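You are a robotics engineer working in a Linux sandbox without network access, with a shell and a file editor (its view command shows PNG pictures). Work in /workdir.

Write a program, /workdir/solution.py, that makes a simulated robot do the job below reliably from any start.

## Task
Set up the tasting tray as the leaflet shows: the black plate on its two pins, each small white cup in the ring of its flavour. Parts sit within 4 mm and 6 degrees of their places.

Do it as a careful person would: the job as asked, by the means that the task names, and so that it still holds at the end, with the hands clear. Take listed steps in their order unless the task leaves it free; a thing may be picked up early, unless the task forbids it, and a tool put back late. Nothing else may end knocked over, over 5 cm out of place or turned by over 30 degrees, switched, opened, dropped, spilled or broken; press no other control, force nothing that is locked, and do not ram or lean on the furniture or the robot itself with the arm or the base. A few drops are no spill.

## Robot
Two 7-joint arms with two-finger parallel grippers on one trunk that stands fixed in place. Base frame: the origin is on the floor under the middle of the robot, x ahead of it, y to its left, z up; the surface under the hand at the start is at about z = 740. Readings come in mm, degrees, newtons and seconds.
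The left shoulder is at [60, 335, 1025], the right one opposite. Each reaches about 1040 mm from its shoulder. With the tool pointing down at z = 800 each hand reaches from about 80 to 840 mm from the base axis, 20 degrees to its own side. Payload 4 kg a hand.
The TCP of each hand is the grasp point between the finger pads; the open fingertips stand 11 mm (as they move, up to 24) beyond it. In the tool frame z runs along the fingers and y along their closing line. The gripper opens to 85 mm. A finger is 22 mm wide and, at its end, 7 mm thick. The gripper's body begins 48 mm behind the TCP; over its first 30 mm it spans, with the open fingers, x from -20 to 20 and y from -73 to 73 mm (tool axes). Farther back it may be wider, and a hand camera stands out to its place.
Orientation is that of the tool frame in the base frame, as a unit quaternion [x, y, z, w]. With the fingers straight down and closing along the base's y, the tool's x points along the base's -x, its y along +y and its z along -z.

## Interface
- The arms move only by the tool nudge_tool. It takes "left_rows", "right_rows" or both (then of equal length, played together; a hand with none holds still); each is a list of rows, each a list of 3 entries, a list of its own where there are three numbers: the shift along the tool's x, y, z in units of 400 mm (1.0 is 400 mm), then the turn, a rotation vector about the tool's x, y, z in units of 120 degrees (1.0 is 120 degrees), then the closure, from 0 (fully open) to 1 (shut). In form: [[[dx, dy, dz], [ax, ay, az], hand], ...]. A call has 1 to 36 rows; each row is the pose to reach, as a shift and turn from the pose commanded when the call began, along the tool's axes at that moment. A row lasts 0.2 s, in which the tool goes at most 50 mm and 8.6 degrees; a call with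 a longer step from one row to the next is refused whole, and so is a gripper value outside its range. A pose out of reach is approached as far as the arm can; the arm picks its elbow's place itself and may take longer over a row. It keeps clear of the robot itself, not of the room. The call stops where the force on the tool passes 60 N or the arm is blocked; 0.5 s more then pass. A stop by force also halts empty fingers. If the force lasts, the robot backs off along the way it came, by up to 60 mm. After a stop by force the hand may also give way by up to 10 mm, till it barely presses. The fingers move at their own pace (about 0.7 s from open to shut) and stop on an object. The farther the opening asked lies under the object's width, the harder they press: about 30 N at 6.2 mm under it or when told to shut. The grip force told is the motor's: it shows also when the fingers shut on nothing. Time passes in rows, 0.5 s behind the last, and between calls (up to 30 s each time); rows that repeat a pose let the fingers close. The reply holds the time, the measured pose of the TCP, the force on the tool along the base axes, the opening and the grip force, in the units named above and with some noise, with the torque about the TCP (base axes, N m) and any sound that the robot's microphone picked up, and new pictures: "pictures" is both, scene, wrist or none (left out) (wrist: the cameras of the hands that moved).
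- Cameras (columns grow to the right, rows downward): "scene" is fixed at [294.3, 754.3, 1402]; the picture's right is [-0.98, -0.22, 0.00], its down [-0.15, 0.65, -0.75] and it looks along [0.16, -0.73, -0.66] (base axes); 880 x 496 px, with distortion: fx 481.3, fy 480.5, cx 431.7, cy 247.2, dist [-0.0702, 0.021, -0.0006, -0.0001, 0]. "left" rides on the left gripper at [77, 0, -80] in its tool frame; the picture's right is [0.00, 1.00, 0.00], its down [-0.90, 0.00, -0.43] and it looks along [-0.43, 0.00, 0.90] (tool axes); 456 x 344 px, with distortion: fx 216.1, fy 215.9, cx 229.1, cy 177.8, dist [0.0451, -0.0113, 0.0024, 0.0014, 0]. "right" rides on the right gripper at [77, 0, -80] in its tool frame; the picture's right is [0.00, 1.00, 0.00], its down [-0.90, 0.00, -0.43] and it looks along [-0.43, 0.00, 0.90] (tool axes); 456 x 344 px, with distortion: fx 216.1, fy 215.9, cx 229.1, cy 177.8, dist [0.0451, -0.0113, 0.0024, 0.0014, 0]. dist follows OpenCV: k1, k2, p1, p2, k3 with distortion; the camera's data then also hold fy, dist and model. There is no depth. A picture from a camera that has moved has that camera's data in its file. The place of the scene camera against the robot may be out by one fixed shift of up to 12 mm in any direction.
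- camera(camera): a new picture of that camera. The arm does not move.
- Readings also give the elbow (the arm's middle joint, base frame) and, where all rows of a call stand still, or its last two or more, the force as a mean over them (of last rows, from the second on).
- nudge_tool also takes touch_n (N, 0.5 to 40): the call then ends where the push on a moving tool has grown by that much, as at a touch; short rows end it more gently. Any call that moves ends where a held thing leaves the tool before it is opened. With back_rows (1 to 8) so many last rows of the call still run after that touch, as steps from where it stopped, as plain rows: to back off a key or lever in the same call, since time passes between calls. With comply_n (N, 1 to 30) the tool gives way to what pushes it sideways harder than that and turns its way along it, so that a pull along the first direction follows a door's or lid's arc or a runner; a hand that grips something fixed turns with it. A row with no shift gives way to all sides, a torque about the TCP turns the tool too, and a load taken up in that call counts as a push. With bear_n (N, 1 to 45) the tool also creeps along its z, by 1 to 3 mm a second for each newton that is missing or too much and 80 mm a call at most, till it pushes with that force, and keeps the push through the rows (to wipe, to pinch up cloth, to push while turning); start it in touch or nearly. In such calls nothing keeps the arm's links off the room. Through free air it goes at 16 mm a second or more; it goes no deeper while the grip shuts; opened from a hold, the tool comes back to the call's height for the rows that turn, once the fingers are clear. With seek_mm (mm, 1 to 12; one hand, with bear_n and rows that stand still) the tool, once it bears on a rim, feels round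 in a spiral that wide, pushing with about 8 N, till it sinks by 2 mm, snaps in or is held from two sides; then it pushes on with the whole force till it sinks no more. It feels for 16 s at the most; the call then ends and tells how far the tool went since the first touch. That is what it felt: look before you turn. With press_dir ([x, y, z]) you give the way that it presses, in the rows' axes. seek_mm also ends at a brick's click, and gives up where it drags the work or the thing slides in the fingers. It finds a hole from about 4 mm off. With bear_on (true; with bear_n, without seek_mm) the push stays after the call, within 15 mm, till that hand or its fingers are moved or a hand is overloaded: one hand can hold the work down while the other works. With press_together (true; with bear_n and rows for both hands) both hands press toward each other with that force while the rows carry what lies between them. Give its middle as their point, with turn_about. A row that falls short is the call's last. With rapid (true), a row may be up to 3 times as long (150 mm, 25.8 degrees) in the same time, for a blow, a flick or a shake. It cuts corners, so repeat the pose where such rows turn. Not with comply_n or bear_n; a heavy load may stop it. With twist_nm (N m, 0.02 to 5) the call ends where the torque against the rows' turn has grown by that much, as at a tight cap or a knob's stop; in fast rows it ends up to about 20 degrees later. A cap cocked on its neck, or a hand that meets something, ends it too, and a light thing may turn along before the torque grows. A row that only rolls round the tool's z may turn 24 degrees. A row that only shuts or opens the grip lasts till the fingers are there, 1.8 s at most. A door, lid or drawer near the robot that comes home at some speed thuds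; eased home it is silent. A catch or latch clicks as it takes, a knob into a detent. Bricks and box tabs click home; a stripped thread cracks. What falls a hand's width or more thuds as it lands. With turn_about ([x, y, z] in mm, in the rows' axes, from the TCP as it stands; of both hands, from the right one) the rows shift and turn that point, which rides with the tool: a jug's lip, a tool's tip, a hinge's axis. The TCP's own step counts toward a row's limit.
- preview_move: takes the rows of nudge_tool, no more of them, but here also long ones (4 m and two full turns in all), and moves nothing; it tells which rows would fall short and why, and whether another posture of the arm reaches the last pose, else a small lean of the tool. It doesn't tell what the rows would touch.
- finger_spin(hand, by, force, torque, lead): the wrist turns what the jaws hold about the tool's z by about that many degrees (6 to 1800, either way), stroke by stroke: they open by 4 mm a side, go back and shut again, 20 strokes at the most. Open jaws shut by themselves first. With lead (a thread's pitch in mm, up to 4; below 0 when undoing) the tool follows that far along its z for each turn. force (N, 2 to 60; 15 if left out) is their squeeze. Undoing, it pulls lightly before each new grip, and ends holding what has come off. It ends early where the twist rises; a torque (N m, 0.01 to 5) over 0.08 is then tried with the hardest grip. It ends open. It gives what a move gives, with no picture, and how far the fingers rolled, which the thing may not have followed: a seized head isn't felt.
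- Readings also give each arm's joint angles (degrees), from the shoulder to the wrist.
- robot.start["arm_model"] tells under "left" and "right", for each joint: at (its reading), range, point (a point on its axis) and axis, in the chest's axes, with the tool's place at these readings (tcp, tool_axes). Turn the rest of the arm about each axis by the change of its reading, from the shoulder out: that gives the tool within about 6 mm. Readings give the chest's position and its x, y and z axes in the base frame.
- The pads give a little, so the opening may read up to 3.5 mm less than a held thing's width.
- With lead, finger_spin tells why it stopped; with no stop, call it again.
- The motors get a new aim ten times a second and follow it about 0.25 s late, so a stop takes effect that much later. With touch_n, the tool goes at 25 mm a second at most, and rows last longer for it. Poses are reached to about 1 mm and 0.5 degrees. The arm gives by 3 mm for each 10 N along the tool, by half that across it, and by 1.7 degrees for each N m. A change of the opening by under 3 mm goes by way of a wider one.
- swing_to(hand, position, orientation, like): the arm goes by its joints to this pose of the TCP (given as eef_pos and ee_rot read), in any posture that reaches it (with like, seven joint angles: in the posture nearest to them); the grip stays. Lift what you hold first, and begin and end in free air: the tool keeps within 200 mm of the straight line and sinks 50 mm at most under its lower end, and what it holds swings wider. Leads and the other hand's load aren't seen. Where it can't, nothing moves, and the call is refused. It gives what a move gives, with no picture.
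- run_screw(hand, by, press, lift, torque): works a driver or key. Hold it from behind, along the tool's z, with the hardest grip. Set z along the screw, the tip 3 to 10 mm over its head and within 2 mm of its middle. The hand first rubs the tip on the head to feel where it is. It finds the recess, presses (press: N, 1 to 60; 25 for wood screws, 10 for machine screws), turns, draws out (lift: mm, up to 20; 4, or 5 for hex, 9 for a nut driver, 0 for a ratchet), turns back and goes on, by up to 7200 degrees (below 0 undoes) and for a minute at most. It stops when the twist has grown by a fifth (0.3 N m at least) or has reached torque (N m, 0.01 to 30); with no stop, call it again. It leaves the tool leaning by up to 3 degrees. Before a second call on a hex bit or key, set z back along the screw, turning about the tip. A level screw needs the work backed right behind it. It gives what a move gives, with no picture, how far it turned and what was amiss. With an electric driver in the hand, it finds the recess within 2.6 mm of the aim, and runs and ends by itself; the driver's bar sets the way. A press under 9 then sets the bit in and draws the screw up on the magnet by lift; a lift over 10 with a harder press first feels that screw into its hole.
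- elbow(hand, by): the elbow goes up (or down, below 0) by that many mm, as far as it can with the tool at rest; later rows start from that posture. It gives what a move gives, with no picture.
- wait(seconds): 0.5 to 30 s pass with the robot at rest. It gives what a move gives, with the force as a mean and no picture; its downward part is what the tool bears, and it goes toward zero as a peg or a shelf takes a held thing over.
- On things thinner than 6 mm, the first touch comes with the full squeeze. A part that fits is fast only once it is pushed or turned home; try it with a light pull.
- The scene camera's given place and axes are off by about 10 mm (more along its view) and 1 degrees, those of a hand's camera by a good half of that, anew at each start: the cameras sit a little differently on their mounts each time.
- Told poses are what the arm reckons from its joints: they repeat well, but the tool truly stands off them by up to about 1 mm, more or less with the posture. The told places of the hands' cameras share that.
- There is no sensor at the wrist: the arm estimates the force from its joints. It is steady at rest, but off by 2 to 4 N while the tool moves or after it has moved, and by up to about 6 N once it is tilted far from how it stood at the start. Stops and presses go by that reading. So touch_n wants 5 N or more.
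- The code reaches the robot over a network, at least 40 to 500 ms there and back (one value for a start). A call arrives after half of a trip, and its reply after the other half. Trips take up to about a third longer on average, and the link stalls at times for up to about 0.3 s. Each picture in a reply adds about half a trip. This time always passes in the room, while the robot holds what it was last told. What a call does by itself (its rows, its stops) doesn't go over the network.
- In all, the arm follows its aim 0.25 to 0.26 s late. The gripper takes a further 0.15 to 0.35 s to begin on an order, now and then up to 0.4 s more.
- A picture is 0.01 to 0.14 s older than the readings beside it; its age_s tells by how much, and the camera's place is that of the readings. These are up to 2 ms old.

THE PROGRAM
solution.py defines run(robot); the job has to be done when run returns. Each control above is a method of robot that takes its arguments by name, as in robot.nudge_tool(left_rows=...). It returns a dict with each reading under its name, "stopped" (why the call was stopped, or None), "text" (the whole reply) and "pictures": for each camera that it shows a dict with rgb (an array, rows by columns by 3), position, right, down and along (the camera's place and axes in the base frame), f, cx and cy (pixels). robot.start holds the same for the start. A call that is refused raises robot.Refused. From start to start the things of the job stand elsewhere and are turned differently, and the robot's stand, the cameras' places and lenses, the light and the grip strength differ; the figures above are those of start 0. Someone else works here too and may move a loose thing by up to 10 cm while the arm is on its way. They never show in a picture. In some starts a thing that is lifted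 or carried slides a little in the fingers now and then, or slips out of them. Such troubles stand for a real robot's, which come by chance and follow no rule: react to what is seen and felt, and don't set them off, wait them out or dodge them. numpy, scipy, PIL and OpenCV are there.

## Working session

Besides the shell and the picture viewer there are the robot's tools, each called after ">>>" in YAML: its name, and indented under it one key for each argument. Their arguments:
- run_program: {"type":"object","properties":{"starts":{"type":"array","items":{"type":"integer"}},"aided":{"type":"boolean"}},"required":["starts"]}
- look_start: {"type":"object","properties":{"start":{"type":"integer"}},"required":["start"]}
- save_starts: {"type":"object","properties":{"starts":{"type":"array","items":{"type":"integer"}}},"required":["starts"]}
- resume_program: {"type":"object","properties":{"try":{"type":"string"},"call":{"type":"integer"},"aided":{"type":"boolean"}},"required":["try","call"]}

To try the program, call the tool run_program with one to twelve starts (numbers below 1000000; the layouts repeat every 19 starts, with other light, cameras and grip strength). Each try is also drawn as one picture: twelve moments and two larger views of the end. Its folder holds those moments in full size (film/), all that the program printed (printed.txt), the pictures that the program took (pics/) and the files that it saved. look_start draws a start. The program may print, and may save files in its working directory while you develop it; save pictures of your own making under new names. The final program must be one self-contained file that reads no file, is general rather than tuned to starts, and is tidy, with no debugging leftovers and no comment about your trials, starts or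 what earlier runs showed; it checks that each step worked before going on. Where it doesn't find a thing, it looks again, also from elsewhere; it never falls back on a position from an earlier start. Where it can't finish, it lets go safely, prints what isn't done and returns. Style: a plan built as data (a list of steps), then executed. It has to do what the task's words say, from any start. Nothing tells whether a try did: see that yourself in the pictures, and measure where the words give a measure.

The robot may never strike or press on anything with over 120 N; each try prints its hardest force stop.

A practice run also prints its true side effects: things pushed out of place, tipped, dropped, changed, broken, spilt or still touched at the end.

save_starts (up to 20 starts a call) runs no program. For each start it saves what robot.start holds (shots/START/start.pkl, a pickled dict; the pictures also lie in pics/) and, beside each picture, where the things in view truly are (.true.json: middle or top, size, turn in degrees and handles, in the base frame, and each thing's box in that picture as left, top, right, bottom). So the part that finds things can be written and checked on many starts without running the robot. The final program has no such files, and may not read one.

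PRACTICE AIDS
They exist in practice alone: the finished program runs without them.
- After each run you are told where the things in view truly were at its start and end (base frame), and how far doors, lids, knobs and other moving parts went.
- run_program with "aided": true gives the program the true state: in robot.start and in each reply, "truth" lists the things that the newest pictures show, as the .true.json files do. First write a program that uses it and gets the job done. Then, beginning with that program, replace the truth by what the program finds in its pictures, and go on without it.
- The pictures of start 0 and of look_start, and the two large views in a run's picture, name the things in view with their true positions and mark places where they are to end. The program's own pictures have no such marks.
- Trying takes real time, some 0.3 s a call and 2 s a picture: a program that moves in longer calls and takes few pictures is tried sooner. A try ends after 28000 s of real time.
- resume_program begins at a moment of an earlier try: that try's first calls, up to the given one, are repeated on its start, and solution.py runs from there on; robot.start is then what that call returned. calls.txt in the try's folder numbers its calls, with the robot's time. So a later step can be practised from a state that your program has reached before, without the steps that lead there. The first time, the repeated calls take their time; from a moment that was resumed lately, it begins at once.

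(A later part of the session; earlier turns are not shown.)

```bash
cd /workdir; cat src/b_view.py src/c_find.py src/d_choose.py
```

```text
# ---------------------------------------------------------------- pictures

# Ranges of hue and saturation, in logarithmic colour ratios after the white balance.
COLOURS = {"strawberry": (-10, 35, 0.2, 9), "chocolate": (-47, -10, 0.15, 9), "wood": (-70, -47, 0.15, 0.55),
           "mango": (-88, -62, 0.5, 9), "green tea": (-130, -90, 0.2, 9), "table": (105, 195, 0.07, 9),
           "pale": (-160, 200, 0, 0.2)}
# Mixes of red, green and blue in which a thing is brighter than what lies around it.
CONTRAST = {"strawberry": (1.5, -0.8, 0), "chocolate": (2.5, -0.7, -1.3), "mango": (1.2, 0, -0.6),
            "green tea": (0, 1.6, -0.8), "wood": (1.2, 0, -1.2)}
TABLE_TINT = np.exp([-0.13, 0.0, 0.04])
PLAN_FROM, PLAN_SIZE, PLAN_CELL = np.array([150, -700]), (300, 540), 3.0


class Lens:
    """What is learnt about a hand camera: its colour cast and how it truly sits on its mount."""

    def __init__(self):
        self.white = None
        self.mount = np.zeros(6)
        self.calibrated = False


class View:
    """One picture of a hand camera. The first one of each camera has to show mostly table."""

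    def __init__(self, shot, lens, tool, opening):
        self.lens = lens
        self.told = frame(shot["position"])
        self.told[:3, :3] = Rotation.from_matrix(np.c_[shot["right"], shot["down"], shot["along"]]).as_matrix()
        self.focal = np.array([shot["f"], shot.get("fy", shot["f"])])
        self.centre = np.array([shot["cx"], shot["cy"]])
        self.distortion = np.array(shot.get("dist", [0] * 5), float)
        rgb = np.asarray(shot["rgb"], np.float32)
        if lens.white is None:
            lens.white = np.median(rgb[20:220, 80:380].reshape(-1, 3), axis=0) / TABLE_TINT
        self.rgb = cv2.GaussianBlur(rgb / lens.white.astype(np.float32), (0, 0), 0.6)
        self.free = self.beside_fingers(tool, opening)
        red, green, blue = np.log(cv2.GaussianBlur(self.rgb, (0, 0), 0.7) + 0.04).transpose(2, 0, 1)
        self.hue = (np.degrees(np.arctan2(blue - green, red - green)) + 160) % 360 - 160
        self.saturation = np.hypot(blue - green, red - green)

    def beside_fingers(self, tool, opening):
        free = np.ones(self.rgb.shape[:2], np.uint8)
        inner, tip = opening / 2, finger_length(opening)
        pad = itertools.product((-13, 14), (inner + 0.5, inner + 13), (tip + 3, tip - 40))
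        link = [(x, y, z) for x in (-16, 19) for y, z in
                ((inner + 2, tip - 38), (inner + 19, tip - 22), (inner + 40, tip - 50), (inner, -65), (75, -65))]
        for part, side in itertools.product((list(pad), link), (1, -1)):
            self.paint(free, carry(tool, np.array(part) * (1, side, 1)), 0, bent=False)
        return free > 0

    def camera(self, mount=None):
        mount = self.lens.mount if mount is None else mount
        return self.told @ frame(mount[:3], mount[3:])

    def project(self, points, mount=None, bent=True):
        camera = self.camera(mount)
        local = (points - camera[:3, 3]) @ camera[:3, :3]
        x, y = np.moveaxis(local[..., :2] / np.maximum(local[..., 2:], 1), -1, 0)
        k1, k2, p1, p2, k3 = self.distortion * bent
        r2 = np.minimum(x * x + y * y, 2.5)
        scale = 1 + r2 * (k1 + r2 * (k2 + r2 * k3)) + np.clip(2 * (p1 * y + p2 * x), -0.1, 0.1)
        return np.stack([x * scale + p2 * r2, y * scale + p1 * r2], axis=-1) * self.focal + self.centre

    def at_height(self, pixel, z):
        """The point at that height which the pixel shows."""
        plain = ((np.asarray(pixel) - self.centre) / self.focal).reshape(1, 1, 2)
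        camera = self.camera()
        ray = camera[:3, :3] @ np.r_[cv2.undistortPoints(plain, np.eye(3), self.distortion).ravel(), 1]
        return camera[:3, 3] + ray * (z - camera[2, 3]) / min(ray[2], -0.05)

    def paint(self, image, points, value, bent=True):
        corners = np.round(np.clip(self.project(points, bent=bent), -3000, 3000)).astype(np.int32)
        cv2.fillConvexPoly(image, cv2.convexHull(corners), value)

    def behind(self, solids, holes=()):
        """The same view, less what these convex things hide."""
        hidden = np.zeros(self.free.shape, np.uint8)
        for points, value in [(solid, 1) for solid in solids] + [(hole, 0) for hole in holes]:
            self.paint(hidden, points, value)
        view = copy.copy(self)
        view.free = self.free & (hidden == 0)
        return view

    def shrunk(self, factor):
        """A smaller copy, for fitting outlines."""
        view = copy.copy(self)
        view.rgb, free = (cv2.resize(np.float32(image), None, fx=factor, fy=factor, interpolation=cv2.INTER_AREA)
                          for image in (self.rgb, self.free))
        view.free, view.focal, view.centre = free > 0.5, self.focal * factor, (self.centre + 0.5) * factor - 0.5
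        return view

    def coloured(self, name):
        low, high, pale, deep = COLOURS[name]
        return self.free & (low <= self.hue) & (self.hue < high) & (pale <= self.saturation) & (self.saturation < deep)

    def contrast(self, name):
        if name == "white":
            return self.rgb.min(axis=2)
        if name == "filling":
            return -0.5 * np.log(self.rgb.min(axis=2) + 0.1)
        if name == "cup":
            return np.minimum(self.rgb @ np.float32((2, 0, -1.65)), 0.3)
        return self.rgb @ np.float32(CONTRAST[name])

    def from_above(self, image, z):
        """The image laid out on the plan of the table, as if all in it were at that height."""
        xy = PLAN_FROM + PLAN_CELL * np.moveaxis(np.indices(PLAN_SIZE), 0, -1)
        return sample(image, self.project(np.dstack([xy, np.full(PLAN_SIZE, z)])))


def sample(image, pixels):
    return cv2.remap(image.astype(np.float32), pixels.astype(np.float32), None, cv2.INTER_LINEAR)


# ---------------------------------------------------------------- fitting parts to pictures

# A convex piece of a part, whose outline shows as a step in that contrast, or as a bright line.
Piece = namedtuple("Piece", "points contrast line", defaults=[False])
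Fit = namedtuple("Fit", "pose support length")


def slab(half, top):
    """A square slab with round corners and a small bevel."""
    middles = itertools.product((10 - half, half - 10), repeat=2)
    return np.vstack([circle(radius, z, 16, middle) for middle in middles for radius, z in ((10, 0), (9, top))])


BOARD = [Piece(slab(BOARD_HALF, BOARD_TOP), "wood")]
PLATE = [Piece(circle(RING_R, PLATE_TOP, 72, middle), flavour) for flavour, middle in RINGS.items()]
WALL = np.vstack([circle(FOOT_R, 0, 36), circle(RIM_R - 0.5, RIM_Z, 36)])
SWIRL = np.vstack([circle(23, RIM_Z, 24), circle(17.5, RIM_Z + 9, 16), [(0, 0, SWIRL_TOP)]])
CUP_TOP = [Piece(circle(RIM_R, RIM_Z, 60), "white", True), Piece(circle(RIM_R - 1.8, RIM_Z, 60), "filling")]
CUP_SIDE = [Piece(np.vstack([WALL, SWIRL]), "cup")]

# How far a fit may take a part from its first guess: shifts along, then turns about x, y and z.
ON_LEVEL = (30, 30, 0.01, 0.01, 0.01, 15)
ANY_WAY = (30, 30, 20, 10, 10, 15)
SHIFTED = (30, 30, 0.3, 0.01, 0.01, 0.01)
SLID = (30, 30, 20, 0.01, 0.01, 0.01)
SWUNG = (30, 30, 20, 10, 10, 0.01)


def outline(view, pose, piece):
    """Points about 3 pixels apart on the piece's outline, their pixels and the outward normals."""
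    pixels = np.clip(view.project(carry(pose, piece.points)), -600, 1100)
    hull = cv2.convexHull(pixels.astype(np.float32), returnPoints=False).ravel()
    hull = np.r_[hull, hull[0]]
    along = np.r_[0, np.cumsum(np.linalg.norm(np.diff(pixels[hull], axis=0), axis=1))]
    marks = np.arange(0, along[-1] + 1e-6, 3.0)
    points, ahead = (np.column_stack([np.interp(marks + more, along, axis) for axis in piece.points[hull].T])
                     for more in (0, 0.3))
    pixels = view.project(carry(pose, points))
    normals = (view.project(carry(pose, ahead)) - pixels) @ [[0, -1], [1, 0]]
    return points, pixels, normals / (np.linalg.norm(normals, axis=1, keepdims=True) + 1e-9)


def edges_near(view, pose, piece, span):
    """Finds the piece's outline in the picture, up to span pixels from where the pose puts it."""
    points, pixels, normals = outline(view, pose, piece)
    offsets = np.arange(-span - 3, span + 3.1, 0.5)
    across = pixels[:, None] + offsets[:, None] * normals[:, None]
    seen = sample(view.free, across)[:, np.abs(offsets) <= 3].min(axis=1) > 0.99
    profile = sample(view.contrast(piece.contrast), across)
    if piece.line:
        strength = np.minimum(profile - np.roll(profile, 5, axis=1), profile - np.roll(profile, -5, axis=1))
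        peak = -ndimage.gaussian_filter1d(profile, 2, axis=1, order=2)
    else:
        strength = np.roll(profile, 3, axis=1) - np.roll(profile, -3, axis=1)
        peak = -ndimage.gaussian_filter1d(profile, 1.5, axis=1, order=1)
    usable = ndimage.minimum_filter1d(sample(view.free, across), 7, axis=1) > 0.99
    best = 6 + np.argmax((peak * usable * (1 - 0.4 * (offsets / span) ** 2))[:, 6:-6], axis=1)
    rows = np.arange(len(best))
    before, top, after = (peak[rows, best + step] for step in (-1, 0, 1))
    shift = offsets[best] + 0.5 * np.clip((after - before) / np.maximum(2 * (2 * top - before - after), 1e-9), -1, 1)
    weight = np.clip(strength[rows, best] / (0.04 if piece.line else 0.08) - 0.3, 0, 1)
    return points[seen], (pixels + shift[:, None] * normals)[seen], normals[seen], weight[seen]


def fit(views, pieces, guess, leeway, spans=(9, 6, 4, 2.5, 2), with_mount=False):
    """Fits the pose of a part to its outlines; support is the share of them that the pictures bear out.

    With with_mount, the camera's true place on its mount is fitted too and kept if the fit is good.
    """
    lens = views[0].lens
    spread = np.r_[leeway, 0.3, [6.0] * 3 + [0.8] * 3][:13 if with_mount else 7]
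    state = np.r_[np.zeros(7), lens.mount][:len(spread)]

    def misses(state, found):
        pose, mount = nudged(guess, state), state[7:] if with_mount else None
        return np.concatenate([((view.project(carry(pose, points), mount) - pixels) * normals).sum(axis=1)
                               + state[6] * (not piece.line) for view, piece, (points, pixels, normals, _) in found])

    before = lens.mount
    for span in spans:
        found = [(view, piece, edges_near(view, nudged(guess, state), piece, span)) for view in views for piece in pieces]
        weight = np.concatenate([edges[3] for _, _, edges in found])
        if weight.sum() < 8:
            lens.mount = before
            return Fit(guess, 0.0, 0)
        miss = misses(state, found)
        slope = np.column_stack([(misses(state + step, found) - miss) / 0.01 for step in 0.01 * np.eye(len(state))])
        change = np.zeros(len(state))
        for scale in span * np.array([0.6, 0.4, 0.25, 0.2]):
            trust = weight / (1 + ((miss + slope @ change) / scale) ** 2) ** 2
            change = -np.linalg.solve(slope.T @ (slope * trust[:, None]) + np.diag(spread ** -2.0),
                                      slope.T @ (trust * miss) + state / spread ** 2)
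        state = state + change
        lens.mount = state[7:] if with_mount else before
    agree = weight * (np.abs(misses(state, found)) < 1.2)
    if with_mount and agree.mean() < 0.8:
        lens.mount = before
    elif with_mount:
        lens.calibrated = True
    return Fit(nudged(guess, state), agree.mean(), 3 * agree.sum())


# ---------------------------------------------------------------- finding parts

def best_of(fits, support, length):
    good = [one for one in fits if one.support > support and one.length > length]
    return max(good, key=lambda one: one.support, default=None)


def find_board(view):
    """The board, up to a quarter turn."""
    plan = view.from_above(1.0 * view.coloured("wood") - view.coloured("table"), TABLE_Z + BOARD_TOP)
    xy = PLAN_CELL * (np.moveaxis(np.indices((111, 111)), 0, -1) - 55)
    guesses = []
    for yaw in range(0, 90, 5):
        out = np.abs(xy @ flat((0, 0), yaw)[:2, :2]).max(axis=2) - BOARD_HALF
        match = cv2.filter2D(plan, -1, np.float32((out < 0) + 1.0 * (np.abs(out + 8) < 8) - (np.abs(out - 8) < 8)),
                             borderType=cv2.BORDER_CONSTANT)
        cell = np.unravel_index(match.argmax(), match.shape)
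        guesses.append((match.max(), yaw, PLAN_FROM + PLAN_CELL * np.array(cell)))
    _, yaw, place = max(guesses, key=lambda guess: guess[0])
    return best_of([fit([view], BOARD, flat(place, yaw), ON_LEVEL)], 0.7, 200)


def facing_thick_pin(views, board):
    """The board's pose with x toward its thick pin. The seats are grey; a pin's side mirrors the wood."""
    seats, pins = np.zeros(4), np.zeros(4)
    poses = [board @ frame(rotation=(0, 0, 90 * quarter)) for quarter in range(4)]
    seat = circle(SEAT_R - 2.5, PIN_SEAT, 24, (PIN_X, 0))
    pin = np.vstack([circle(THICK_R - 1.5, PIN_SEAT + z, 24, (PIN_X, 0)) for z in (0, 2, 4)])
    for view in views:
        if any(sample(view.free, view.project(carry(pose, seat))[None]).min() < 1 for pose in poses):
            continue
        for quarter, pose in enumerate(poses):
            on_seat, on_pin = (np.log(sample(view.rgb, view.project(carry(pose, spot))[None])[0] + 0.04)
                               for spot in (seat, pin))
            seats[quarter] += np.mean(np.abs(on_seat[:, 0] - on_seat[:, 2]))
            red, _, blue = on_pin.mean(axis=0) - np.median(on_seat, axis=0)
            pins[quarter] += 3 * (red - blue) - blue
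    if not seats.any():
        raise Trouble("the pins of the board are not in view")
    first = int(np.argmin(seats[:2] + seats[2:]))
    return poses[first if pins[first] > pins[first + 2] else first + 2]


def find_plate(view):
    radius = PLAN_CELL * np.hypot(*(np.indices((33, 33)) - 16))
    ring, around = np.abs(radius - (RING_R + HOLE_R) / 2) < 6, np.abs(radius - RING_R - 10) < 4
    kernel = np.float32(ring / ring.sum() - around / around.sum())
    fits = []
    for z in TABLE_Z + np.array([0, 0.5, 1]) * PIN_SEAT:
        rings = {flavour: cv2.filter2D(view.from_above(view.coloured(flavour), z + PLATE_TOP), -1, kernel)
                 for flavour in RINGS}
        guesses = []
        for yaw in range(0, 360, 5):
            steps = {name: np.round(flat((0, 0), yaw)[:2, :2] @ xy / PLAN_CELL).astype(int) for name, xy in RINGS.items()}
            match = sum(np.roll(rings[flavour], -step, axis=(0, 1)) for flavour, step in steps.items())
            guesses.append((match.max(), yaw, np.unravel_index(match.argmax(), match.shape)))
        score, yaw, cell = max(guesses)
        if score > 0.7:
            fits.append(fit([view], PLATE, flat(PLAN_FROM + PLAN_CELL * np.array(cell), yaw, z), ANY_WAY))
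    return best_of(fits, 0.6, 200)


def likeness(view, flavour, cup):
    """From 0 to 1: how well the colours in the picture agree with a cup of that flavour in that pose."""
    around, wall, swirl = 1, 2, 3
    labels = np.zeros(view.free.shape, np.uint8)
    layers = [(WALL, wall), (SWIRL, swirl)]
    if carry(np.linalg.inv(cup), view.camera()[:3, 3])[2] < RIM_Z:
        layers.reverse()
    for points, label in [(1.5 * SWIRL - (0, 0, 0.5 * RIM_Z), around)] + layers:
        view.paint(labels, carry(cup, points), label)
    white = view.coloured("pale") & ~view.coloured("table") & (view.rgb[..., 0] > 0.55)
    counts, tinted, white = (np.bincount(labels[where], minlength=4) for where in (view.free, view.coloured(flavour), white))
    return (tinted[swirl] / (counts[swirl] + tinted[around] / 2 + tinted[wall] + 20)
            * (1 - (counts[wall] - white[wall]) / (counts[wall] + 2 * counts[swirl] + 1)))


def tipped(swirl, heading, tilt):
    """The pose of a cup that has tipped toward that heading, with the middle of its swirl at that place."""
    return flat(swirl, heading, swirl[2]) @ frame(rotation=(0, tilt, 0)) @ frame((0, 0, -RIM_Z - 3 - tilt / 13))


def fit_cup(view, flavour, guess, leeway, squeeze=1.0):
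    """Fits the cup's top if the camera looks into it, else its silhouette. A grip squeezes it along its y."""
    to_camera = carry(np.linalg.inv(guess), view.camera()[:3, 3]) - (0, 0, RIM_Z)
    distance = np.linalg.norm(to_camera)
    if to_camera[2] > 0.5 * distance or tilt_of(guess) < 60:
        pieces, clear = CUP_TOP, view.behind([carry(guess, SWIRL[SWIRL[:, 2] > RIM_Z])])
    else:
        pieces, clear = CUP_SIDE, view
    pieces = [piece._replace(points=(piece.points - (0, 0, RIM_Z)) * (1, squeeze, 1)) for piece in pieces]
    rim = fit([clear.shrunk(min(1.0, distance / 200))], pieces, guess @ frame((0, 0, RIM_Z)), leeway, (8, 6, 4, 3, 2))
    cup = rim.pose @ frame((0, 0, -RIM_Z))
    return Fit(cup, rim.support * likeness(view, flavour, cup), rim.length)


def find_cup(view, flavour):
    """The cup of that flavour, standing, leaning or lying, on the table or on the tray."""
    tinted = cv2.morphologyEx(view.coloured(flavour).astype(np.uint8), cv2.MORPH_OPEN, np.ones((7, 7), np.uint8))
    _, _, blobs, middles = cv2.connectedComponentsWithStats(tinted)
    fits = []
    for middle in middles[1 + np.argsort(-blobs[1:, cv2.CC_STAT_AREA])[:4]]:
        sight = view.camera()[:3, 3] - view.at_height(middle, TABLE_Z)
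        for tilt, z in CUP_RESTS if sight[2] > 0.62 * np.linalg.norm(sight) else ():
            guesses = [tipped(view.at_height(middle, TABLE_Z + z), heading, tilt) for heading in range(0, 360, 20 if tilt else 360)]
            alike = [likeness(view, flavour, guess) for guess in guesses]
            if max(alike) > 0.3:
                fits.append(fit_cup(view, flavour, guesses[np.argmax(alike)], ON_LEVEL))
    standing = [one for one in fits if tilt_of(one.pose) < 5]
    lying = [one._replace(support=0.8 * one.support) for one in fits if tilt_of(one.pose) > LYING_TILT - 5]
    askew = [fit_cup(view, flavour, one.pose, ANY_WAY) for one in sorted(fits, key=lambda one: one.support)[-2:]]
    return best_of(standing + lying + [one._replace(support=0.68 * one.support) for one in askew], 0.3, 60)


def follow(view, name, pose):
    """The part that was last seen in that pose, if it is still there."""
    if name == "plate":
        return best_of([fit([view], PLATE, pose, ON_LEVEL)], 0.6, 120)
    return best_of([fit_cup(view, name, pose, SHIFTED)], 0.3, 50)


def find_held(view, name, expected, tool, opening):
    """The part between the fingers; it may have slid down or swung about their closing line."""
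    guesses = [raised(tool @ frame(rotation=(0, swing, 0)) @ np.linalg.inv(tool) @ expected, -slide)
               for swing in (0, -15, 15, -30, 30) for slide in range(0, 30, 5)]
    if name == "plate":
        fits = (fit([view], PLATE, guess, ANY_WAY, spans=(14, 9, 6, 4, 2.5, 2)) for guess in guesses)
        return next((one for one in fits if one.support > 0.75 and one.length > 300), None)
    view, squeeze = copy.copy(view), min(1.0, (opening - 0.7) / CUP_WIDTH)
    view.free = np.ones_like(view.free)
    alike = [likeness(view, name, guess) for guess in guesses]
    slid = fit_cup(view, name, guesses[np.argmax(alike[:6])], SLID, squeeze)
    swung = fit_cup(view, name, guesses[np.argmax(alike)], SWUNG, squeeze)
    return best_of([slid, swung._replace(support=0.75 * swung.support)], 0.3, 50)
# ---------------------------------------------------------------- choosing grasps and viewpoints

def box(*ranges):
    """Points about a centimetre apart that fill a box."""
    return np.array(list(itertools.product(*(np.linspace(low, high, 2 + int(high - low) // 12) for low, high in ranges))))


FINGER = np.vstack([box((-11, 11), (38, 48), (-8, 20)), box((-18, 18), (38, 58), (-30, -8)),
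                    box((-20, 20), (38, 74), (-78, -30))])
HAND = np.vstack([FINGER, FINGER * (1, -1, 1), box((-20, 20), (-38, 38), (-78, -48)),
                  box((-55, 65), (-45, 45), (-170, -85)), box((65, 105), (-22, 22), (-115, -75))])
FINGERTIPS = np.array(list(itertools.product((-11, 11), (-35, 35), [23])))
BODIES = {
    "board": np.vstack([box((-BOARD_HALF, BOARD_HALF), (-BOARD_HALF, BOARD_HALF), (8, BOARD_TOP))]
                       + [circle(SEAT_R, z, 8, post) for post in circle(PIN_X, 0, 4) for z in (25, 35, PIN_SEAT)]
                       + [circle(THICK_R, PIN_TOP, 8, pin) for pin in circle(PIN_X, 0, 2)]),
    "plate": np.vstack([box((-PLATE_HALF, PLATE_HALF), (-PLATE_HALF, PLATE_HALF), (0, PLATE_TOP))]
                       + [circle(KNOB_R, z, 12) for z in np.linspace(15, KNOB_TOP, 4)]),
    **dict.fromkeys(RINGS, np.vstack([circle(np.interp(z, (0, RIM_Z, SWIRL_TOP), (FOOT_R, RIM_R + 1, 2)), z, 24)
                                      for z in np.linspace(0, SWIRL_TOP, 10)]))}

SAFE_Z = TABLE_Z + PIN_SEAT + PLATE_TOP + SWIRL_TOP + 5
GRASP_DEPTH, HOVER = 8.0, 60.0
LEANS, TIPPED_LEANS = (0, -10, 10, 20, 30), (0, 20, 30, 40, 50, 60, 80)

# A way to hold a part: the pose of the part (a cup's y is along the closing line) and that of the tool.
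Grasp = namedtuple("Grasp", "cost part tool")
# One trip of a hand with a part, which ends at the part's place or at a free spot on the way.
Trip = namedtuple("Trip", "cost hand take give final")


def lowest(tool, points=HAND):
    return carry(tool, points)[:, 2].min()


def ring_of(plate, flavour):
    """The pose of the cup that sits in its ring."""
    return plate @ frame((*RINGS[flavour], BOARD_TOP - PIN_SEAT))


def floor_around(known, name, pose):
    """The height of what lies under the fingertips when they hold the part in that pose."""
    if name == "plate":
        return pose[2, 3] + PLATE_TOP
    over_plate = np.abs(carry(np.linalg.inv(known["plate"]) @ pose, (0, 0, RIM_Z))[:2]).max() < PLATE_HALF
    return known["plate"][2, 3] + PLATE_TOP if over_plate else TABLE_Z


def clear_of(floor, tool):
    return raised(tool, max(0.0, floor + 2 - lowest(tool, FINGERTIPS)))


def obstacles(known, name):
    return np.vstack([carry(pose, BODIES[other]) for other, pose in known.items() if other != name] + [(0, 0, 2000)])


def grasps(known, name, pose, leans, hands=tuple(SIDE)):
    """The best grasp of the part in that pose for each hand and lean, and for the plate each yaw."""
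    floor = floor_around(known, name, pose)
    others = obstacles(known, name)
    others = cKDTree(others[others[:, 2] > floor + 1])
    best = {}
    for lean, yaw in itertools.product(leans, range(0, 360, 15)):
        turned = pose @ frame(rotation=(0, 0, yaw))
        deep = turned @ tool_pose((0, 0, RIM_Z if name in RINGS else KNOB_TOP), 0, lean) @ frame((0, 0, GRASP_DEPTH))
        tool, tilt = clear_of(floor, deep), 180 - tilt_of(deep)
        if tilt > 55 or tool[2, 3] - deep[2, 3] > 12 or lowest(tool, HAND[HAND[:, 2] < -20]) < floor + 12:
            continue
        strains = {hand: strain(hand, tool) + strain(hand, raised(tool, 100)) for hand in hands}
        if min(strains.values()) == np.inf:
            continue
        room = min(40, others.query(carry(tool, HAND), distance_upper_bound=40)[0].min())
        cost = (tilt / 15) ** 2 + (lean < 0) + (25 / (room - 5)) ** 2 if room > 7 else np.inf
        if name == "plate":
            cost += 2 * abs(np.cos(np.radians(yaw)))
        for hand in hands:
            hold = (hand, lean) if name in RINGS else (hand, lean, yaw)
            if cost + strains[hand] < (best[hold].cost if hold in best else np.inf):
                best[hold] = Grasp(cost + strains[hand], turned if name in RINGS else pose, tool)
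    return best


def best_trip(takes, gives, final):
    trips = [Trip(takes[hold].cost + gives[hold].cost, hold[0], takes[hold], gives[hold], final)
             for hold in takes if hold in gives]
    return min(trips, key=lambda trip: trip.cost, default=None)


def free_spots(views, room, near):
    """Places where the pictures show that much bare table all round, the nearest first."""
    bare = np.any([view.from_above(view.coloured("table"), TABLE_Z) > 0.5 for view in views], axis=0)
    bare = ndimage.median_filter(bare, 5)
    cells = np.argwhere(PLAN_CELL * ndimage.distance_transform_edt(bare)[::18, ::18] > room)
    return sorted(PLAN_FROM + 18 * PLAN_CELL * cells, key=lambda spot: np.linalg.norm(spot - near))


def trip_by_way(known, name, takes, gives, spots):
    """A trip to a free spot from which the part is easier to bring to its place."""
    leans, hands = {hold[1] for hold in takes}, {hold[0] for hold in takes}
    trips = []
    for spot, yaw in itertools.product(spots, [0] if name in RINGS else range(0, 360, 90)):
        trip = best_trip(takes, grasps(known, name, flat(spot, yaw), leans, hands), False)
        if trip:
            onward = best_trip(grasps(known, name, flat(spot, yaw), LEANS), gives, True)
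            trips.append((trip.cost + (onward.cost if onward else 50) + apart(trip.take.part, trip.give.part) / 200, trip))
    if not trips and tilt_of(known[name]) > 45:
        for spot, heading in itertools.product(spots[:8], range(0, 360, 45)):
            lying = grasps(known, name, tipped((*spot, TABLE_Z + LYING_Z), heading, LYING_TILT), TIPPED_LEANS)
            trip = best_trip(takes, lying, False)
            if trip:
                trips.append((trip.cost + min([50] + [grasp.cost for hold, grasp in lying.items() if hold[1] <= 50]), trip))
    if not trips:
        raise Trouble("no hand can take it where it is")
    return min(trips, key=lambda pair: pair[0])[1]


def vantage(hand, target, twist=0):
    """A tool pose from which the hand's camera sees the target, from as straight above as the arm allows."""
    for slant, distance in itertools.product((0, 10, -10, 20, -20, 30, 40), (235, 270, 305, 340)):
        tool = (flat(target, easy_yaw(hand, target), target[2]) @ frame(rotation=(0, slant, 0)) @ frame((0, 0, distance))
                @ tool_pose((0, 0, 0), twist, 12) @ frame(-CAMERA_AT))
        if strain(hand, tool) < np.inf and lowest(tool) > SAFE_Z - 15:
            return tool
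    raise Trouble(f"the {hand} camera cannot get near enough")
```

```bash
cd /workdir; for d in runs/022_start*; do echo "== $d $(grep KNOB $d/out.txt | head -1)"; grep "TRIP\| grip ask\|PRINT" $d/out.txt | grep -v "ask 0.0" | sed -e 's/cost.*//' -e 's/ None//' -e 's/ *grip ask//' | head -24 | tr '\n' '|' | cut -c1-900; echo; done
```

```text
== runs/022_start107 KNOB 23.5/16.8 23.5/16.7 23.5/16.1
TRIP plate left final |PRINT put the plate on its pins: the left arm was stopped: stopped in row 9 (left hand): the held thing left the tool; the commanded pose is now the measured one|TRIP plate left final | 51.5 is 54.4 f10.9|TRIP chocolate left final | 49.7 is 52.5 f9.3|TRIP strawberry left final | 49.7 is 52.5 f9.6|TRIP strawberry left final | 49.7 is 52.1 f8.9|TRIP strawberry left final | 49.7 is 52.5 f9.5|TRIP strawberry left final | 49.7 is 52.5 f9.3|TRIP strawberry left final | 49.7 is 52.5 f9.9|TRIP strawberry left final | 49.7 is 52.7 f10.0|TRIP green tea left final |PRINT put the mango cup in its ring: it has moved| 49.7 is 52.5 f7.7|TRIP mango left final |PRINT The tray is set.|

== runs/022_start11 KNOB 23.7/19.7 23.7/18.7 23.7/19.2
TRIP plate left final | 51.5 is 54.5 f13.3|TRIP chocolate left final | 49.7 is 52.4 f7.4|TRIP strawberry left final | 49.7 is 52.4 f10.7|TRIP green tea left final | 49.7 is 52.4 f8.9|TRIP mango right final |PRINT The tray is set.|

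== runs/022_start118 KNOB 23.4/10.4 23.4/10.6 23.4/11.1
TRIP plate left stage |TRIP plate left final | 51.5 is 55.3 f8.4|TRIP chocolate right final | 49.7 is 52.8 f7.5|TRIP strawberry right final | 49.7 is 52.5 f8.3|TRIP green tea right final | 49.7 is 52.8 f7.0|TRIP mango left final |PRINT The tray is set.|

== runs/022_start14 KNOB 23.6/18.0 23.6/17.7 23.6/17.4
TRIP plate left final | 51.5 is 54.0 f11.4|TRIP chocolate left final | 54.7 is 54.8 f0.7| 54.4 is 55.2 f1.4|TRIP strawberry left final | 54.7 is 54.8 f1.3|TRIP green tea right final | 54.7 is 55.2 f0.0 stopped in row 1 (left hand): the held thing left the tool; the commanded pose is now the measured one| 54.4 is 54.0 f0.0| 54.0 is 54.0 f0.1| 53.5 is 53.2 f0.1| 53.0 is 53.2 f0.1|PRINT put the mango cup in its ring: the fingers missed the cup|PRINT put the mango cup in its ring: it has moved| 54.7 is 54.4 f0.1| 54.4 is 54.4 f0.0| 54.0 is 54.4 f0.0| 53.5 is 53.2 f0.2| 53.0 is 53.2 f0.0|PRINT put the mango cup in its ring: the fingers missed the cup| 54.7 is 54.4 f0.0| 54.4 is 54.4 f0.0| 54.0 is 54.4 f0.0|

== runs/022_start16 KNOB 23.5/11.7 23.5/11.5 23.5/10.8
TRIP plate left final | 51.5 is 55.2 f8.9|TRIP chocolate left final | 49.7 is 52.8 f6.8|TRIP strawberry left final | 49.7 is 52.4 f8.3|TRIP green tea right final | 49.7 is 52.4 f8.3|TRIP mango left final |PRINT The tray is set.|

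== runs/022_start17 KNOB 23.5/15.0 23.5/17.4 23.5/16.4
TRIP plate left final | 51.5 is 54.8 f10.6|TRIP chocolate left final | 49.7 is 52.5 f9.1|TRIP strawberry right final | 49.7 is 52.5 f9.3|TRIP green tea left final | 49.7 is 51.9 f7.2|TRIP mango right final |PRINT The tray is set.|

== runs/022_start2 KNOB 23.6/8.6 23.6/9.3 23.6/8.7
TRIP plate left final | 51.5 is 54.8 f6.8|TRIP chocolate right final | 49.7 is 52.4 f5.9|TRIP strawberry left final | 49.7 is 53.2 f6.9|TRIP green tea left final | 49.7 is 52.8 f6.6|TRIP mango left final |PRINT The tray is set.|

== runs/022_start3 KNOB 23.7/21.5 23.7/21.3 23.7/21.0
TRIP plate left final | 51.5 is 54.0 f11.2|TRIP chocolate right final | 54.7 is 55.1 f1.9|TRIP strawberry left final | 54.7 is 55.1 f0.0 stopped in row 1 (right hand): the held thing left the tool; the commanded pose is now the measured one| 54.4 is 54.0 f0.0| 54.0 is 54.0 f0.0| 53.5 is 53.3 f0.2| 53.0 is 53.3 f0.5|PRINT put the green tea cup in its ring: the fingers missed the cup| 54.7 is 54.4 f0.1| 54.4 is 54.4 f0.1| 54.0 is 54.4 f0.1| 53.5 is 53.6 f0.4| 53.0 is 52.9 f1.2|PRINT put the green tea cup in its ring: the fingers missed the cup| 54.7 is 54.8 f0.2| 54.4 is 54.8 f0.0| 54.0 is 54.0 f0.1| 53.5 is 54.0 f0.0| 53.0 is 53.3 f0.6|PRINT put the green tea cup in its ring: the fingers missed the cup| 54.7 is 54.4 f0.1|

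== runs/022_start5 KNOB 23.5/12.4 23.5/11.7 23.5/11.8
TRIP plate left final | 51.5 is 55.2 f9.4|TRIP chocolate left final | 49.7 is 52.1 f6.5|TRIP strawberry left final | 49.7 is 52.9 f7.8|TRIP green tea left final | 49.7 is 52.1 f7.2|TRIP mango right final |PRINT The tray is set.|

== runs/022_start7 KNOB 23.5/19.2 23.5/18.4 23.5/18.8
TRIP plate left final |PRINT put the plate on its pins: the left arm was stopped: stopped in row 8 (left hand): the held thing left the tool; the commanded pose is now the measured one|TRIP plate left final | 51.5 is 54.0 f12.9|TRIP chocolate right final |PRINT put the strawberry cup in its ring: it has moved| 54.7 is 54.7 f1.4|TRIP strawberry right final | 54.7 is 51.6 f22.5|TRIP green tea left final |PRINT put the green tea cup in its ring: the left arm was stopped: stopped in row 2 (left hand): the held thing left the tool; the commanded pose is now the measured one| 54.7 is 54.5 f0.0| 54.4 is 54.5 f0.0| 54.0 is 54.5 f0.0| 53.5 is 53.5 f0.0| 53.0 is 53.5 f0.1|PRINT put the green tea cup in its ring: the fingers missed the cup| 54.7 is 54.5 f0.1| 54.4 is 54.5 f0.1| 54.0 is 54.5 f0.1| 53.5 is 53.5 f0.1| 53.0 is 52.8 f0.4|PRINT put the green tea cup in its ring: the fingers missed the cu

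== runs/022_start8 KNOB 23.6/19.3 23.6/19.0 23.6/18.6
TRIP plate left final | 51.5 is 54.4 f12.0|TRIP chocolate left final | 49.7 is 52.0 f8.1|TRIP strawberry left final | 49.7 is 52.4 f11.1|TRIP green tea left final | 49.7 is 52.0 f10.0|TRIP mango left final |PRINT The tray is set.|

== runs/022_start9 KNOB 23.7/18.6 23.7/19.0 23.7/21.5
TRIP plate left final | 51.5 is 54.3 f13.6|TRIP chocolate right final | 49.7 is 52.0 f10.6|TRIP strawberry left final | 49.7 is 51.5 f8.4|TRIP green tea left final | 49.7 is 52.0 f10.8|TRIP mango left final |PRINT The tray is set.|
```

```bash
cd /workdir; cat exp/common.py exp/e1.py; ls runs | tr '\n' ' '; for d in runs/021_*; do echo "== $d"; cut -c1-260 $d/out.txt | head -14; done
```

```text
import pickle
OUT=open('out.txt','w')
def say(*a): OUT.write(' '.join(map(str,a))+'\n'); OUT.flush()
def truths(robot):
    T={t['name']:t for t in robot.start['truth']}
    for t in robot.camera(camera='scene')['truth']: T[t['name']]=t
    return T
def goto_cup(job,robot,k,depth=8,lean=10):
    c=truths(robot)['small white %s cup'%k]['centre']
    hand=min(SIDE,key=lambda h:np.linalg.norm(c-SHOULDER[h])); a=job.use(hand); a.asked=AJAR
    tool=tool_pose((c[0],c[1],TABLE_Z+RIM_Z),easy_yaw(hand,c),lean)@frame((0,0,depth))
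    a.travel(raised(tool,60)); a.move(tool,15,within=1); return a,tool
def rd(a): return '%.1f/%.1f%s'%(a.read('opening'),a.read('grasp_force'),'L' if a.reply['stopped'] else '')
def run(robot):
    job=Job(robot); job.clear_view(); P=[]
    for k in ('strawberry','green tea','mango'):
        a,tool=goto_cup(job,robot,k); a,tool=goto_cup(job,robot,k) if apart(tool,frame(truths(robot)['small white %s cup'%k]['centre']))>5 else (a,tool)
        a.grip(66); p=[robot.camera(camera=a.hand)['pictures'][a.hand]['rgb']]
        t0=a.reply['time']; a.asked=49.7; a.play([raised(a.tool,0.6)]); o=[rd(a),'%.1f'%(a.reply['time']-t0)]
        for j in range(3):
            p+=[robot.camera(camera=a.hand)['pictures'][a.hand]['rgb'] for i in range(14)]
            a.play([raised(a.tool,0.6*(-1)**(j+1))]); o+=[rd(a),'%.1f'%(a.reply['time']-t0)]
        say(k,*o); P.append(p); a.grip(76)
    pickle.dump(P,open('p.pkl','wb'))
002_start0 003_start0 004_start0 004_start1 004_start12 004_start15 005_start1 005_start10 005_start4 006_start15 007_start1 007_start10 007_start13 007_start18 007_start4 007_start6 008_start13 008_start18 009_start1 009_start10 009_start13 009_start18 010_start1 010_start13 010_start18 010_start4 011_start1 011_start10 011_start13 011_start18 011_start4 011_start6 012_start13 012_start18 013_start1 013_start10 013_start13 013_start4 014_start18 015_start1 015_start20 015_start23 015_start39 015_start4 016_start1 017_start1 018_start100 018_start101 018_start102 018_start103 018_start104 018_start105 018_start106 018_start107 018_start109 018_start110 018_start116 018_start118 019_start0 019_start12 020_start0 020_start1 020_start13 020_start4 021_start1 022_start107 022_start11 022_start118 022_start14 022_start16 022_start17 022_start2 022_start3 022_start5 022_start7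 022_start8 022_start9 == runs/021_start1
strawberry 51.5/10.4 2.5 52.0/8.5 8.5 52.0/8.0 14.4 52.0/8.5 20.3
green tea 51.2/12.9 1.8 51.5/8.5 7.7 51.5/8.6 13.5 51.5/8.3 19.4
mango 45.5/19.7 2.1 49.9/0.0L 7.9 49.9/0.1 13.8 49.9/0.0 19.8
```

```bash
cd /workdir; awk '/TRIP strawberry/{c++} c==1||c==2' runs/022_start107/out.txt | cut -c1-200 | head -40
```

```text
TRIP strawberry left final cost 1.8+4.3 [377.4  63.2 786.6] y124 t170.0 -> [522.6 275.4 812.6] y85 t170.0 
 pic 34 give/check_hold l T260
   find_held straw s0.83 l228 [375.8  64.5 850.2] y124 t0.1 err [0.7 0.6 1.2] yaw 0.0 truetilt 0 op52.5 f8.8 moved [0.4 0.  0.4] top [-0.8 -0.  -7.5]
 pic 35 give/check_hold l T264
   find_held straw s0.75 l266 [522.4 291.4 852.4] y86 t0.1 err [-0.6  0.3  2.4] yaw 0.0 truetilt 0 op52.1 f9.0 moved [-1.2 -0.3  0.1] top [-0.4  1.1 -7.5]
   follow plate s1.00 l666 [571.  224.2 780. ] y85 t0.0 err [1.  1.2 0. ] yaw 0.0 truetilt 0 d2.9
   check_seat shift [2.8 1.5 0. ] yaw -0.26
 pic 36 give/check_hold l T268
   find_held straw s0.81 l212 [525.5 279.  793.5] y85 t0.1 err [-0.4  1.   1.5] yaw 0.0 truetilt 0 op52.1 f9.1 moved [ 0.2  0.9 -1.5] top [-1.6  0.9 -6.2]
 pic 37 give/check_hold l T270
   find_held straw s0.79 l217 [526.1 278.2 795.8] y85 t0.3 err [0.3 1.3 1.8] yaw 0.0 truetilt 0 op52.1 f8.8 moved [ 0.4 -0.4  0.6] top [-1.1  0.5 -6.8]
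   lower left -0.3 side 0.2 None F[ 0.9 -0.5 -0.7]
 pic 38 locate/look_at l T280
   find_cup choco s0.74 l462 [516.7 178.9 757. ] y4 t0.0 err [1.7 0.9 3. ] yaw 0.0 truetilt 0
   find_cup straw s0.76 l381 [526.6 278.3 757. ] y-5 t0.0 err [0.6 1.3 2. ] yaw 0.0 truetilt 0
   find_cup mango s0.81 l240 [365.  318.6 740. ] y-6 t0.0 err [-0.   0.6 -1. ] yaw 0.0 truetilt 0
   follow plate s1.00 l297 [571.5 224.1 780. ] y85 t0.0 err [1.5 1.1 0. ] yaw 0.0 truetilt 0 d3.3
 pic 39 bring_toward/take l T290
   follow straw s0.67 l315 [525.8 278.5 757.1] y85 t0.0 err [-0.2  1.5  2.1] yaw 0.0 truetilt 0 d0.8
   lower left -0.2 side 0.8 None F[0.6 0.6 1.1]
 pic 40 bring_toward/take l T296
   follow straw s0.72 l252 [525.5 278.2 757.1] y85 t0.0 err [-0.5  1.2  2.1] yaw 0.0 truetilt 0 d0.4
   grip ask 49.7 is 52.5 f9.6 None
TRIP strawberry left final cost 5.0+4.3 [526.5 276.9 812.6] y85 t170.0 -> [522.6 275.4 812.6] y85 t170.0 
 pic 41 give/check_hold l T302
   find_held straw s0.79 l219 [524.8 277.9 831.1] y85 t0.2 err [-0.3  0.8  1.1] yaw 0.0 truetilt 0 op52.5 f8.9 moved [-0.4  0.1 -0.5] top [-0.8  0.5  2.4]
 pic 42 give/check_hold l T303
   find_held straw s0.79 l217 [523.7 290.8 832.8] y85 t0.1 err [-0.3  0.7  0.8] yaw 0.0 truetilt 0 op52.5 f8.4 moved [-0.1  0.1 -0.1] top [-0.8  0.6  2.5]
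   follow plate s1.00 l747 [571.2 224.1 780. ] y85 t0.0 err [1.2 1.1 0. ] yaw 0.0 truetilt 0 d3.0
   check_seat shift [ 3.   1.5 -0. ] yaw -0.25
 pic 43 give/check_hold l T307
   find_held straw s0.79 l231 [525.4 278.2 795.5] y85 t0.4 err [-0.4  1.3  1.5] yaw 0.0 truetilt 0 op52.5 f8.5 moved [-0.   0.2  0.5] top [-0.9  0.6  2. ]
   lower left 0.9 side 0.9 stopped in row 11 (left hand): the force on the to F[0.4 0.3 2.4]
 pic 44 locate/look_at l T318
   find_cup choco s0.73 l453 [516.6 178.6 757. ] y6 t0.0 err [1.6 0.6 3. ] yaw 0.0 truetilt 0
   find_cup straw s0.75 l384 [527.2 278.5 757. ] y-6 t0.0 err [1.2 1.5 2. ] yaw 0.0 truetilt 0
   find_cup mango s0.82 l237 [364.9 318.5 740. ] y-7 t0.0 err [-0.1  0.5 -1. ] yaw 0.0 truetilt 0
   follow plate s1.00 l297 [571.4 223.9 780. ] y85 t0.0 err [1.4 0.9 0. ] yaw 0.0 truetilt 0 d3.1
 pic 45 bring_toward/take l T328
   follow straw s0.68 l321 [526.4 278.9 757.2] y84 t0.0 err [0.4 1.9 2.2] yaw 0.0 truetilt 0 d0.9
```

```bash
cd /workdir; ls runs/017_start1; for r in 008_start13 009_start1 010_start1 011_start1 013_start1 015_start1 016_start1 017_start1; do echo "=== $r"; cut -c1-330 runs/$r/out.txt | head -5; done
```

```text
calls.txt
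film
film.png
log.pkl
out.txt
pics
printed.txt
solution.py
=== 008_start13
G shut 0.0/21(1.8)
None right [ 583. -118.  920.] 203 -15 err [ 1.3  0.4 -0.2] None [] [17.4, 31.7, -6.6, 90.1, 4.8, 43.7, -3.1] [-1.4, -0.8, 1.2] 85.2 0.0 17.9
cuphover right [ 583. -118.  850.] 203 -15 err [-0.1 -0.6 -0.1] None [] [18.6, 37.1, -5.2, 95.4, 6.2, 32.9, -4.5] [0.2, -0.4, 0.0] 76.3 0.0 19.1
None right [ 583. -118.  850.] 203 -15 err [ 0.2 -0.4  0.3] None [] [17.9, 37.0, -5.7, 95.9, 5.8, 32.0, -4.1] [0.9, 0.1, 0.7] 76.3 0.0 20.3
None right [ 583. -118.  790.] 203 -15 err [-0.6 -0.4 -0.7] None [] [19.4, 43.1, -4.0, 98.1, 6.9, 24.2, -5.4] [0.4, 1.6, 0.5] 76.3 0.1 21.9
=== 009_start1
G shut 0.0/28(1.7)
None right [481. 116. 920.] 227 -15 err [ 1.9  0.1 -1.7] None [] [37.8, 38.4, -15.4, 79.3, 13.7, 49.0, -9.6] [0.3, 2.5, 0.3] 85.3 0.1 22.1
cuphover right [481. 116. 850.] 227 -15 err [-0.2 -0.2  0.5] None [] [38.2, 43.0, -14.1, 84.5, 15.0, 39.1, -10.6] [0.6, 1.8, 0.5] 76.4 0.2 23.4
None right [481. 116. 850.] 227 -15 err [-0.2  0.1  0.7] None [] [38.4, 43.0, -13.8, 84.5, 15.0, 39.1, -11.1] [0.2, 1.7, -1.6] 76.4 0.0 24.9
None right [481. 116. 790.] 227 -15 err [ 0.8 -0.1 -1.1] None [] [40.1, 48.3, -11.2, 86.9, 16.7, 31.2, -13.0] [0.2, 2.8, 0.2] 76.4 0.0 26.7
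=== 010_start1
G shut 0.0:0.0/28.2(1.7)
over right [ 460. -130. 1080.] 180 -12 err [ 0.3  0.5 -0.1] None [] [19.8, 11.9, -13.7, 88.4, 10.1, 70.3, -35.5] [-1.7, 2.1, -1.6] 84.8 0.1 22.7
over right [ 640. -130. 1080.] 180 -12 err [-0.1 -1.4 -0.4] None [] [16.1, 35.1, -10.3, 53.1, 10.6, 81.3, -24.6] [-0.9, 2.3, -2.1] 84.8 0.0 25.0
cuphigh right [481. 116. 920.] 227 -15 err [ 0.2  0.4 -0.3] None [] [34.3, 39.1, -21.4, 79.1, 18.1, 49.9, -12.6] [-0.9, 1.9, -1.3] 84.8 0.0 28.2
cuphover right [481. 116. 850.] 227 -15 err [ 0.4 -0.4 -0.2] None [] [36.0, 43.7, -18.4, 84.3, 20.7, 39.9, -15.3] [1.1, 3.8, 0.3] 76.7 0.1 29.9
=== 011_start1
G shut 0.0:0.0/28.2(1.7)
over right [ 460. -130. 1080.] 180 -12 err [ 0.7  1.  -0.7] None [] [20.2, 11.9, -13.2, 88.6, 9.9, 69.9, -35.5] [-1.6, 2.0, -1.4] 84.8 0.1 22.7
over right [ 640. -130. 1080.] 180 -12 err [-0.3 -0.7  0.1] None [] [16.6, 35.1, -9.7, 53.0, 10.5, 81.4, -24.7] [-1.0, 2.5, -2.0] 84.8 0.0 25.0
cuphigh right [481. 116. 920.] 227 -15 err [ 0.3 -0.8 -0.9] None [] [34.8, 39.0, -20.8, 79.3, 18.3, 49.8, -12.6] [-0.9, 2.1, -1.3] 84.8 0.1 28.2
cuphover right [481. 116. 850.] 227 -15 err [0.1 0.3 0.1] None [] [34.8, 43.9, -20.0, 84.4, 21.6, 39.8, -15.6] [1.0, 4.1, 0.4] 76.7 0.1 29.9
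=== 013_start1
G shut 0.0/28.2(1.7)
cuphigh right [481. 116. 920.] 227 -15 err [-0.4  0.3 -0.6] None [] [37.3, 38.3, -16.0, 79.4, 13.6, 49.1, -9.3] [1.2, 2.4, 0.3] 84.8 0.1 23.9
cuphover right [481. 116. 850.] 227 -15 err [ 0.4 -1.   0.3] None [] [38.1, 43.1, -14.2, 84.4, 15.3, 39.3, -10.9] [1.6, 1.7, 0.3] 76.7 0.0 25.6
None right [481. 116. 850.] 227 -15 err [0.2 0.1 0. ] None [] [39.0, 43.0, -13.4, 84.4, 15.6, 39.1, -12.0] [-1.2, 2.7, -2.4] 76.7 0.1 27.1
None right [481. 116. 790.] 227 -15 err [-0.1  0.6 -0.3] None [] [39.5, 48.3, -11.9, 86.8, 16.8, 31.5, -12.6] [-0.1, 2.4, 0.8] 76.7 0.0 28.9
=== 015_start1
G shut 0.0/28.2(1.7)
None right [ 788. -119.  920.] 197 -15 err [ 0.  -0.5 -0.9] None [] [15.4, 60.0, -2.3, 33.2, 2.2, 71.9, -0.3] [1.7, 0.7, 1.5] 84.8 0.1 23.4
cuphover right [ 788. -119.  850.] 197 -15 err [-0.2 -0.5  0. ] None [] [15.4, 62.3, -2.3, 41.0, 2.4, 61.8, -0.6] [0.6, 2.2, -1.6] 76.7 0.1 24.8
None right [ 788. -119.  850.] 197 -15 err [0.4 0.5 0.2] None [] [15.4, 62.4, -2.3, 40.7, 2.4, 62.0, -0.6] [0.7, 1.7, -0.6] 76.7 0.1 26.2
None right [ 788. -119.  790.] 197 -15 err [ 0.3  0.2 -0.1] None [] [15.1, 65.5, -2.4, 45.3, 2.2, 54.0, -0.5] [-0.9, 0.4, 0.1] 76.7 0.1 28.0
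=== 016_start1
None right [ 788. -119.  911.] 197 -15 err [-0.1 -0.2 -1.5] None [] [15.6, 59.9, -1.8, 35.2, 1.8, 69.7, -0.1] [0.2, 1.8, -0.3] 85.3 0.0 19.8
cuphover right [ 788. -119.  841.] 197 -15 err [ 0.5 -0.2  0.5] None [] [15.3, 62.9, -2.0, 41.2, 1.7, 61.2, -0.1] [-1.2, 3.1, -1.7] 77.2 0.1 21.1
None right [ 788. -119.  841.] 197 -15 err [-0.5  0.2 -0.1] None [] [15.4, 62.8, -2.0, 41.5, 1.7, 60.9, -0.2] [-0.6, 2.0, -1.9] 77.2 0.0 22.6
None right [ 788. -119.  781.] 197 -15 err [-0.1 -0.4  0.4] None [] [15.5, 66.0, -1.7, 45.7, 2.0, 53.1, -0.4] [-1.7, 3.6, -0.2] 77.2 0.1 24.1
G mango 85 52.5/1.7(2.9) 52.5/0.1(2.9) 52.5/0.1(2.4) 52.5/0.0(2.3) 52.5/0.0(2.3) 52.5/0.1(2.4)
=== 017_start1
None right [ 788. -119.  911.] 197 -15 err [-1.   1.7 -0.8] None [] [15.8, 60.0, -2.0, 34.7, 2.2, 70.2, 0.1] [0.5, 1.9, -0.2] 85.3 0.0 19.8
cuphover right [ 788. -119.  841.] 197 -15 err [-0.3  0.3 -0.2] None [] [15.2, 62.7, -2.3, 41.8, 1.8, 60.6, -0.2] [-0.7, 3.0, -0.8] 77.2 0.1 21.1
None right [ 788. -119.  841.] 197 -15 err [ 0.4 -0.2  0. ] None [] [15.3, 62.8, -2.1, 41.5, 1.8, 60.8, -0.7] [-1.2, 3.0, -1.1] 77.2 0.0 22.6
None right [ 788. -119.  781.] 197 -15 err [ 0.1 -0.2  0.4] None [] [15.6, 66.2, -1.7, 45.3, 2.3, 53.5, -0.7] [-2.5, 2.4, -0.6] 77.2 0.0 24.3
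G mango 75 53.6/0.0(2.7)L10
```

```bash
cd /workdir; tail -12 runs/021_start1/calls.txt | cut -c1-200; grep -n "nudge" runs/021_start1/calls.txt | cut -c1-170 | sed -n 4,12p
```

```text
158 103.4 s camera
159 103.7 s camera
160 104.1 s camera
161 104.5 s camera
162 104.8 s camera
163 105.2 s camera
164 105.5 s camera
165 106.0 s camera
166 106.3 s camera
167 106.7 s camera
168 107.7 s nudge_tool
169 109.4 s nudge_tool
8:8 23.7 s nudge_tool
10:10 26.2 s nudge_tool
25:25 32.2 s nudge_tool
40:40 38.1 s nudge_tool
55:55 44.0 s nudge_tool
56:56 45.6 s nudge_tool
58:58 47.5 s nudge_tool
59:59 49.0 s nudge_tool
60:60 50.1 s nudge_tool
```

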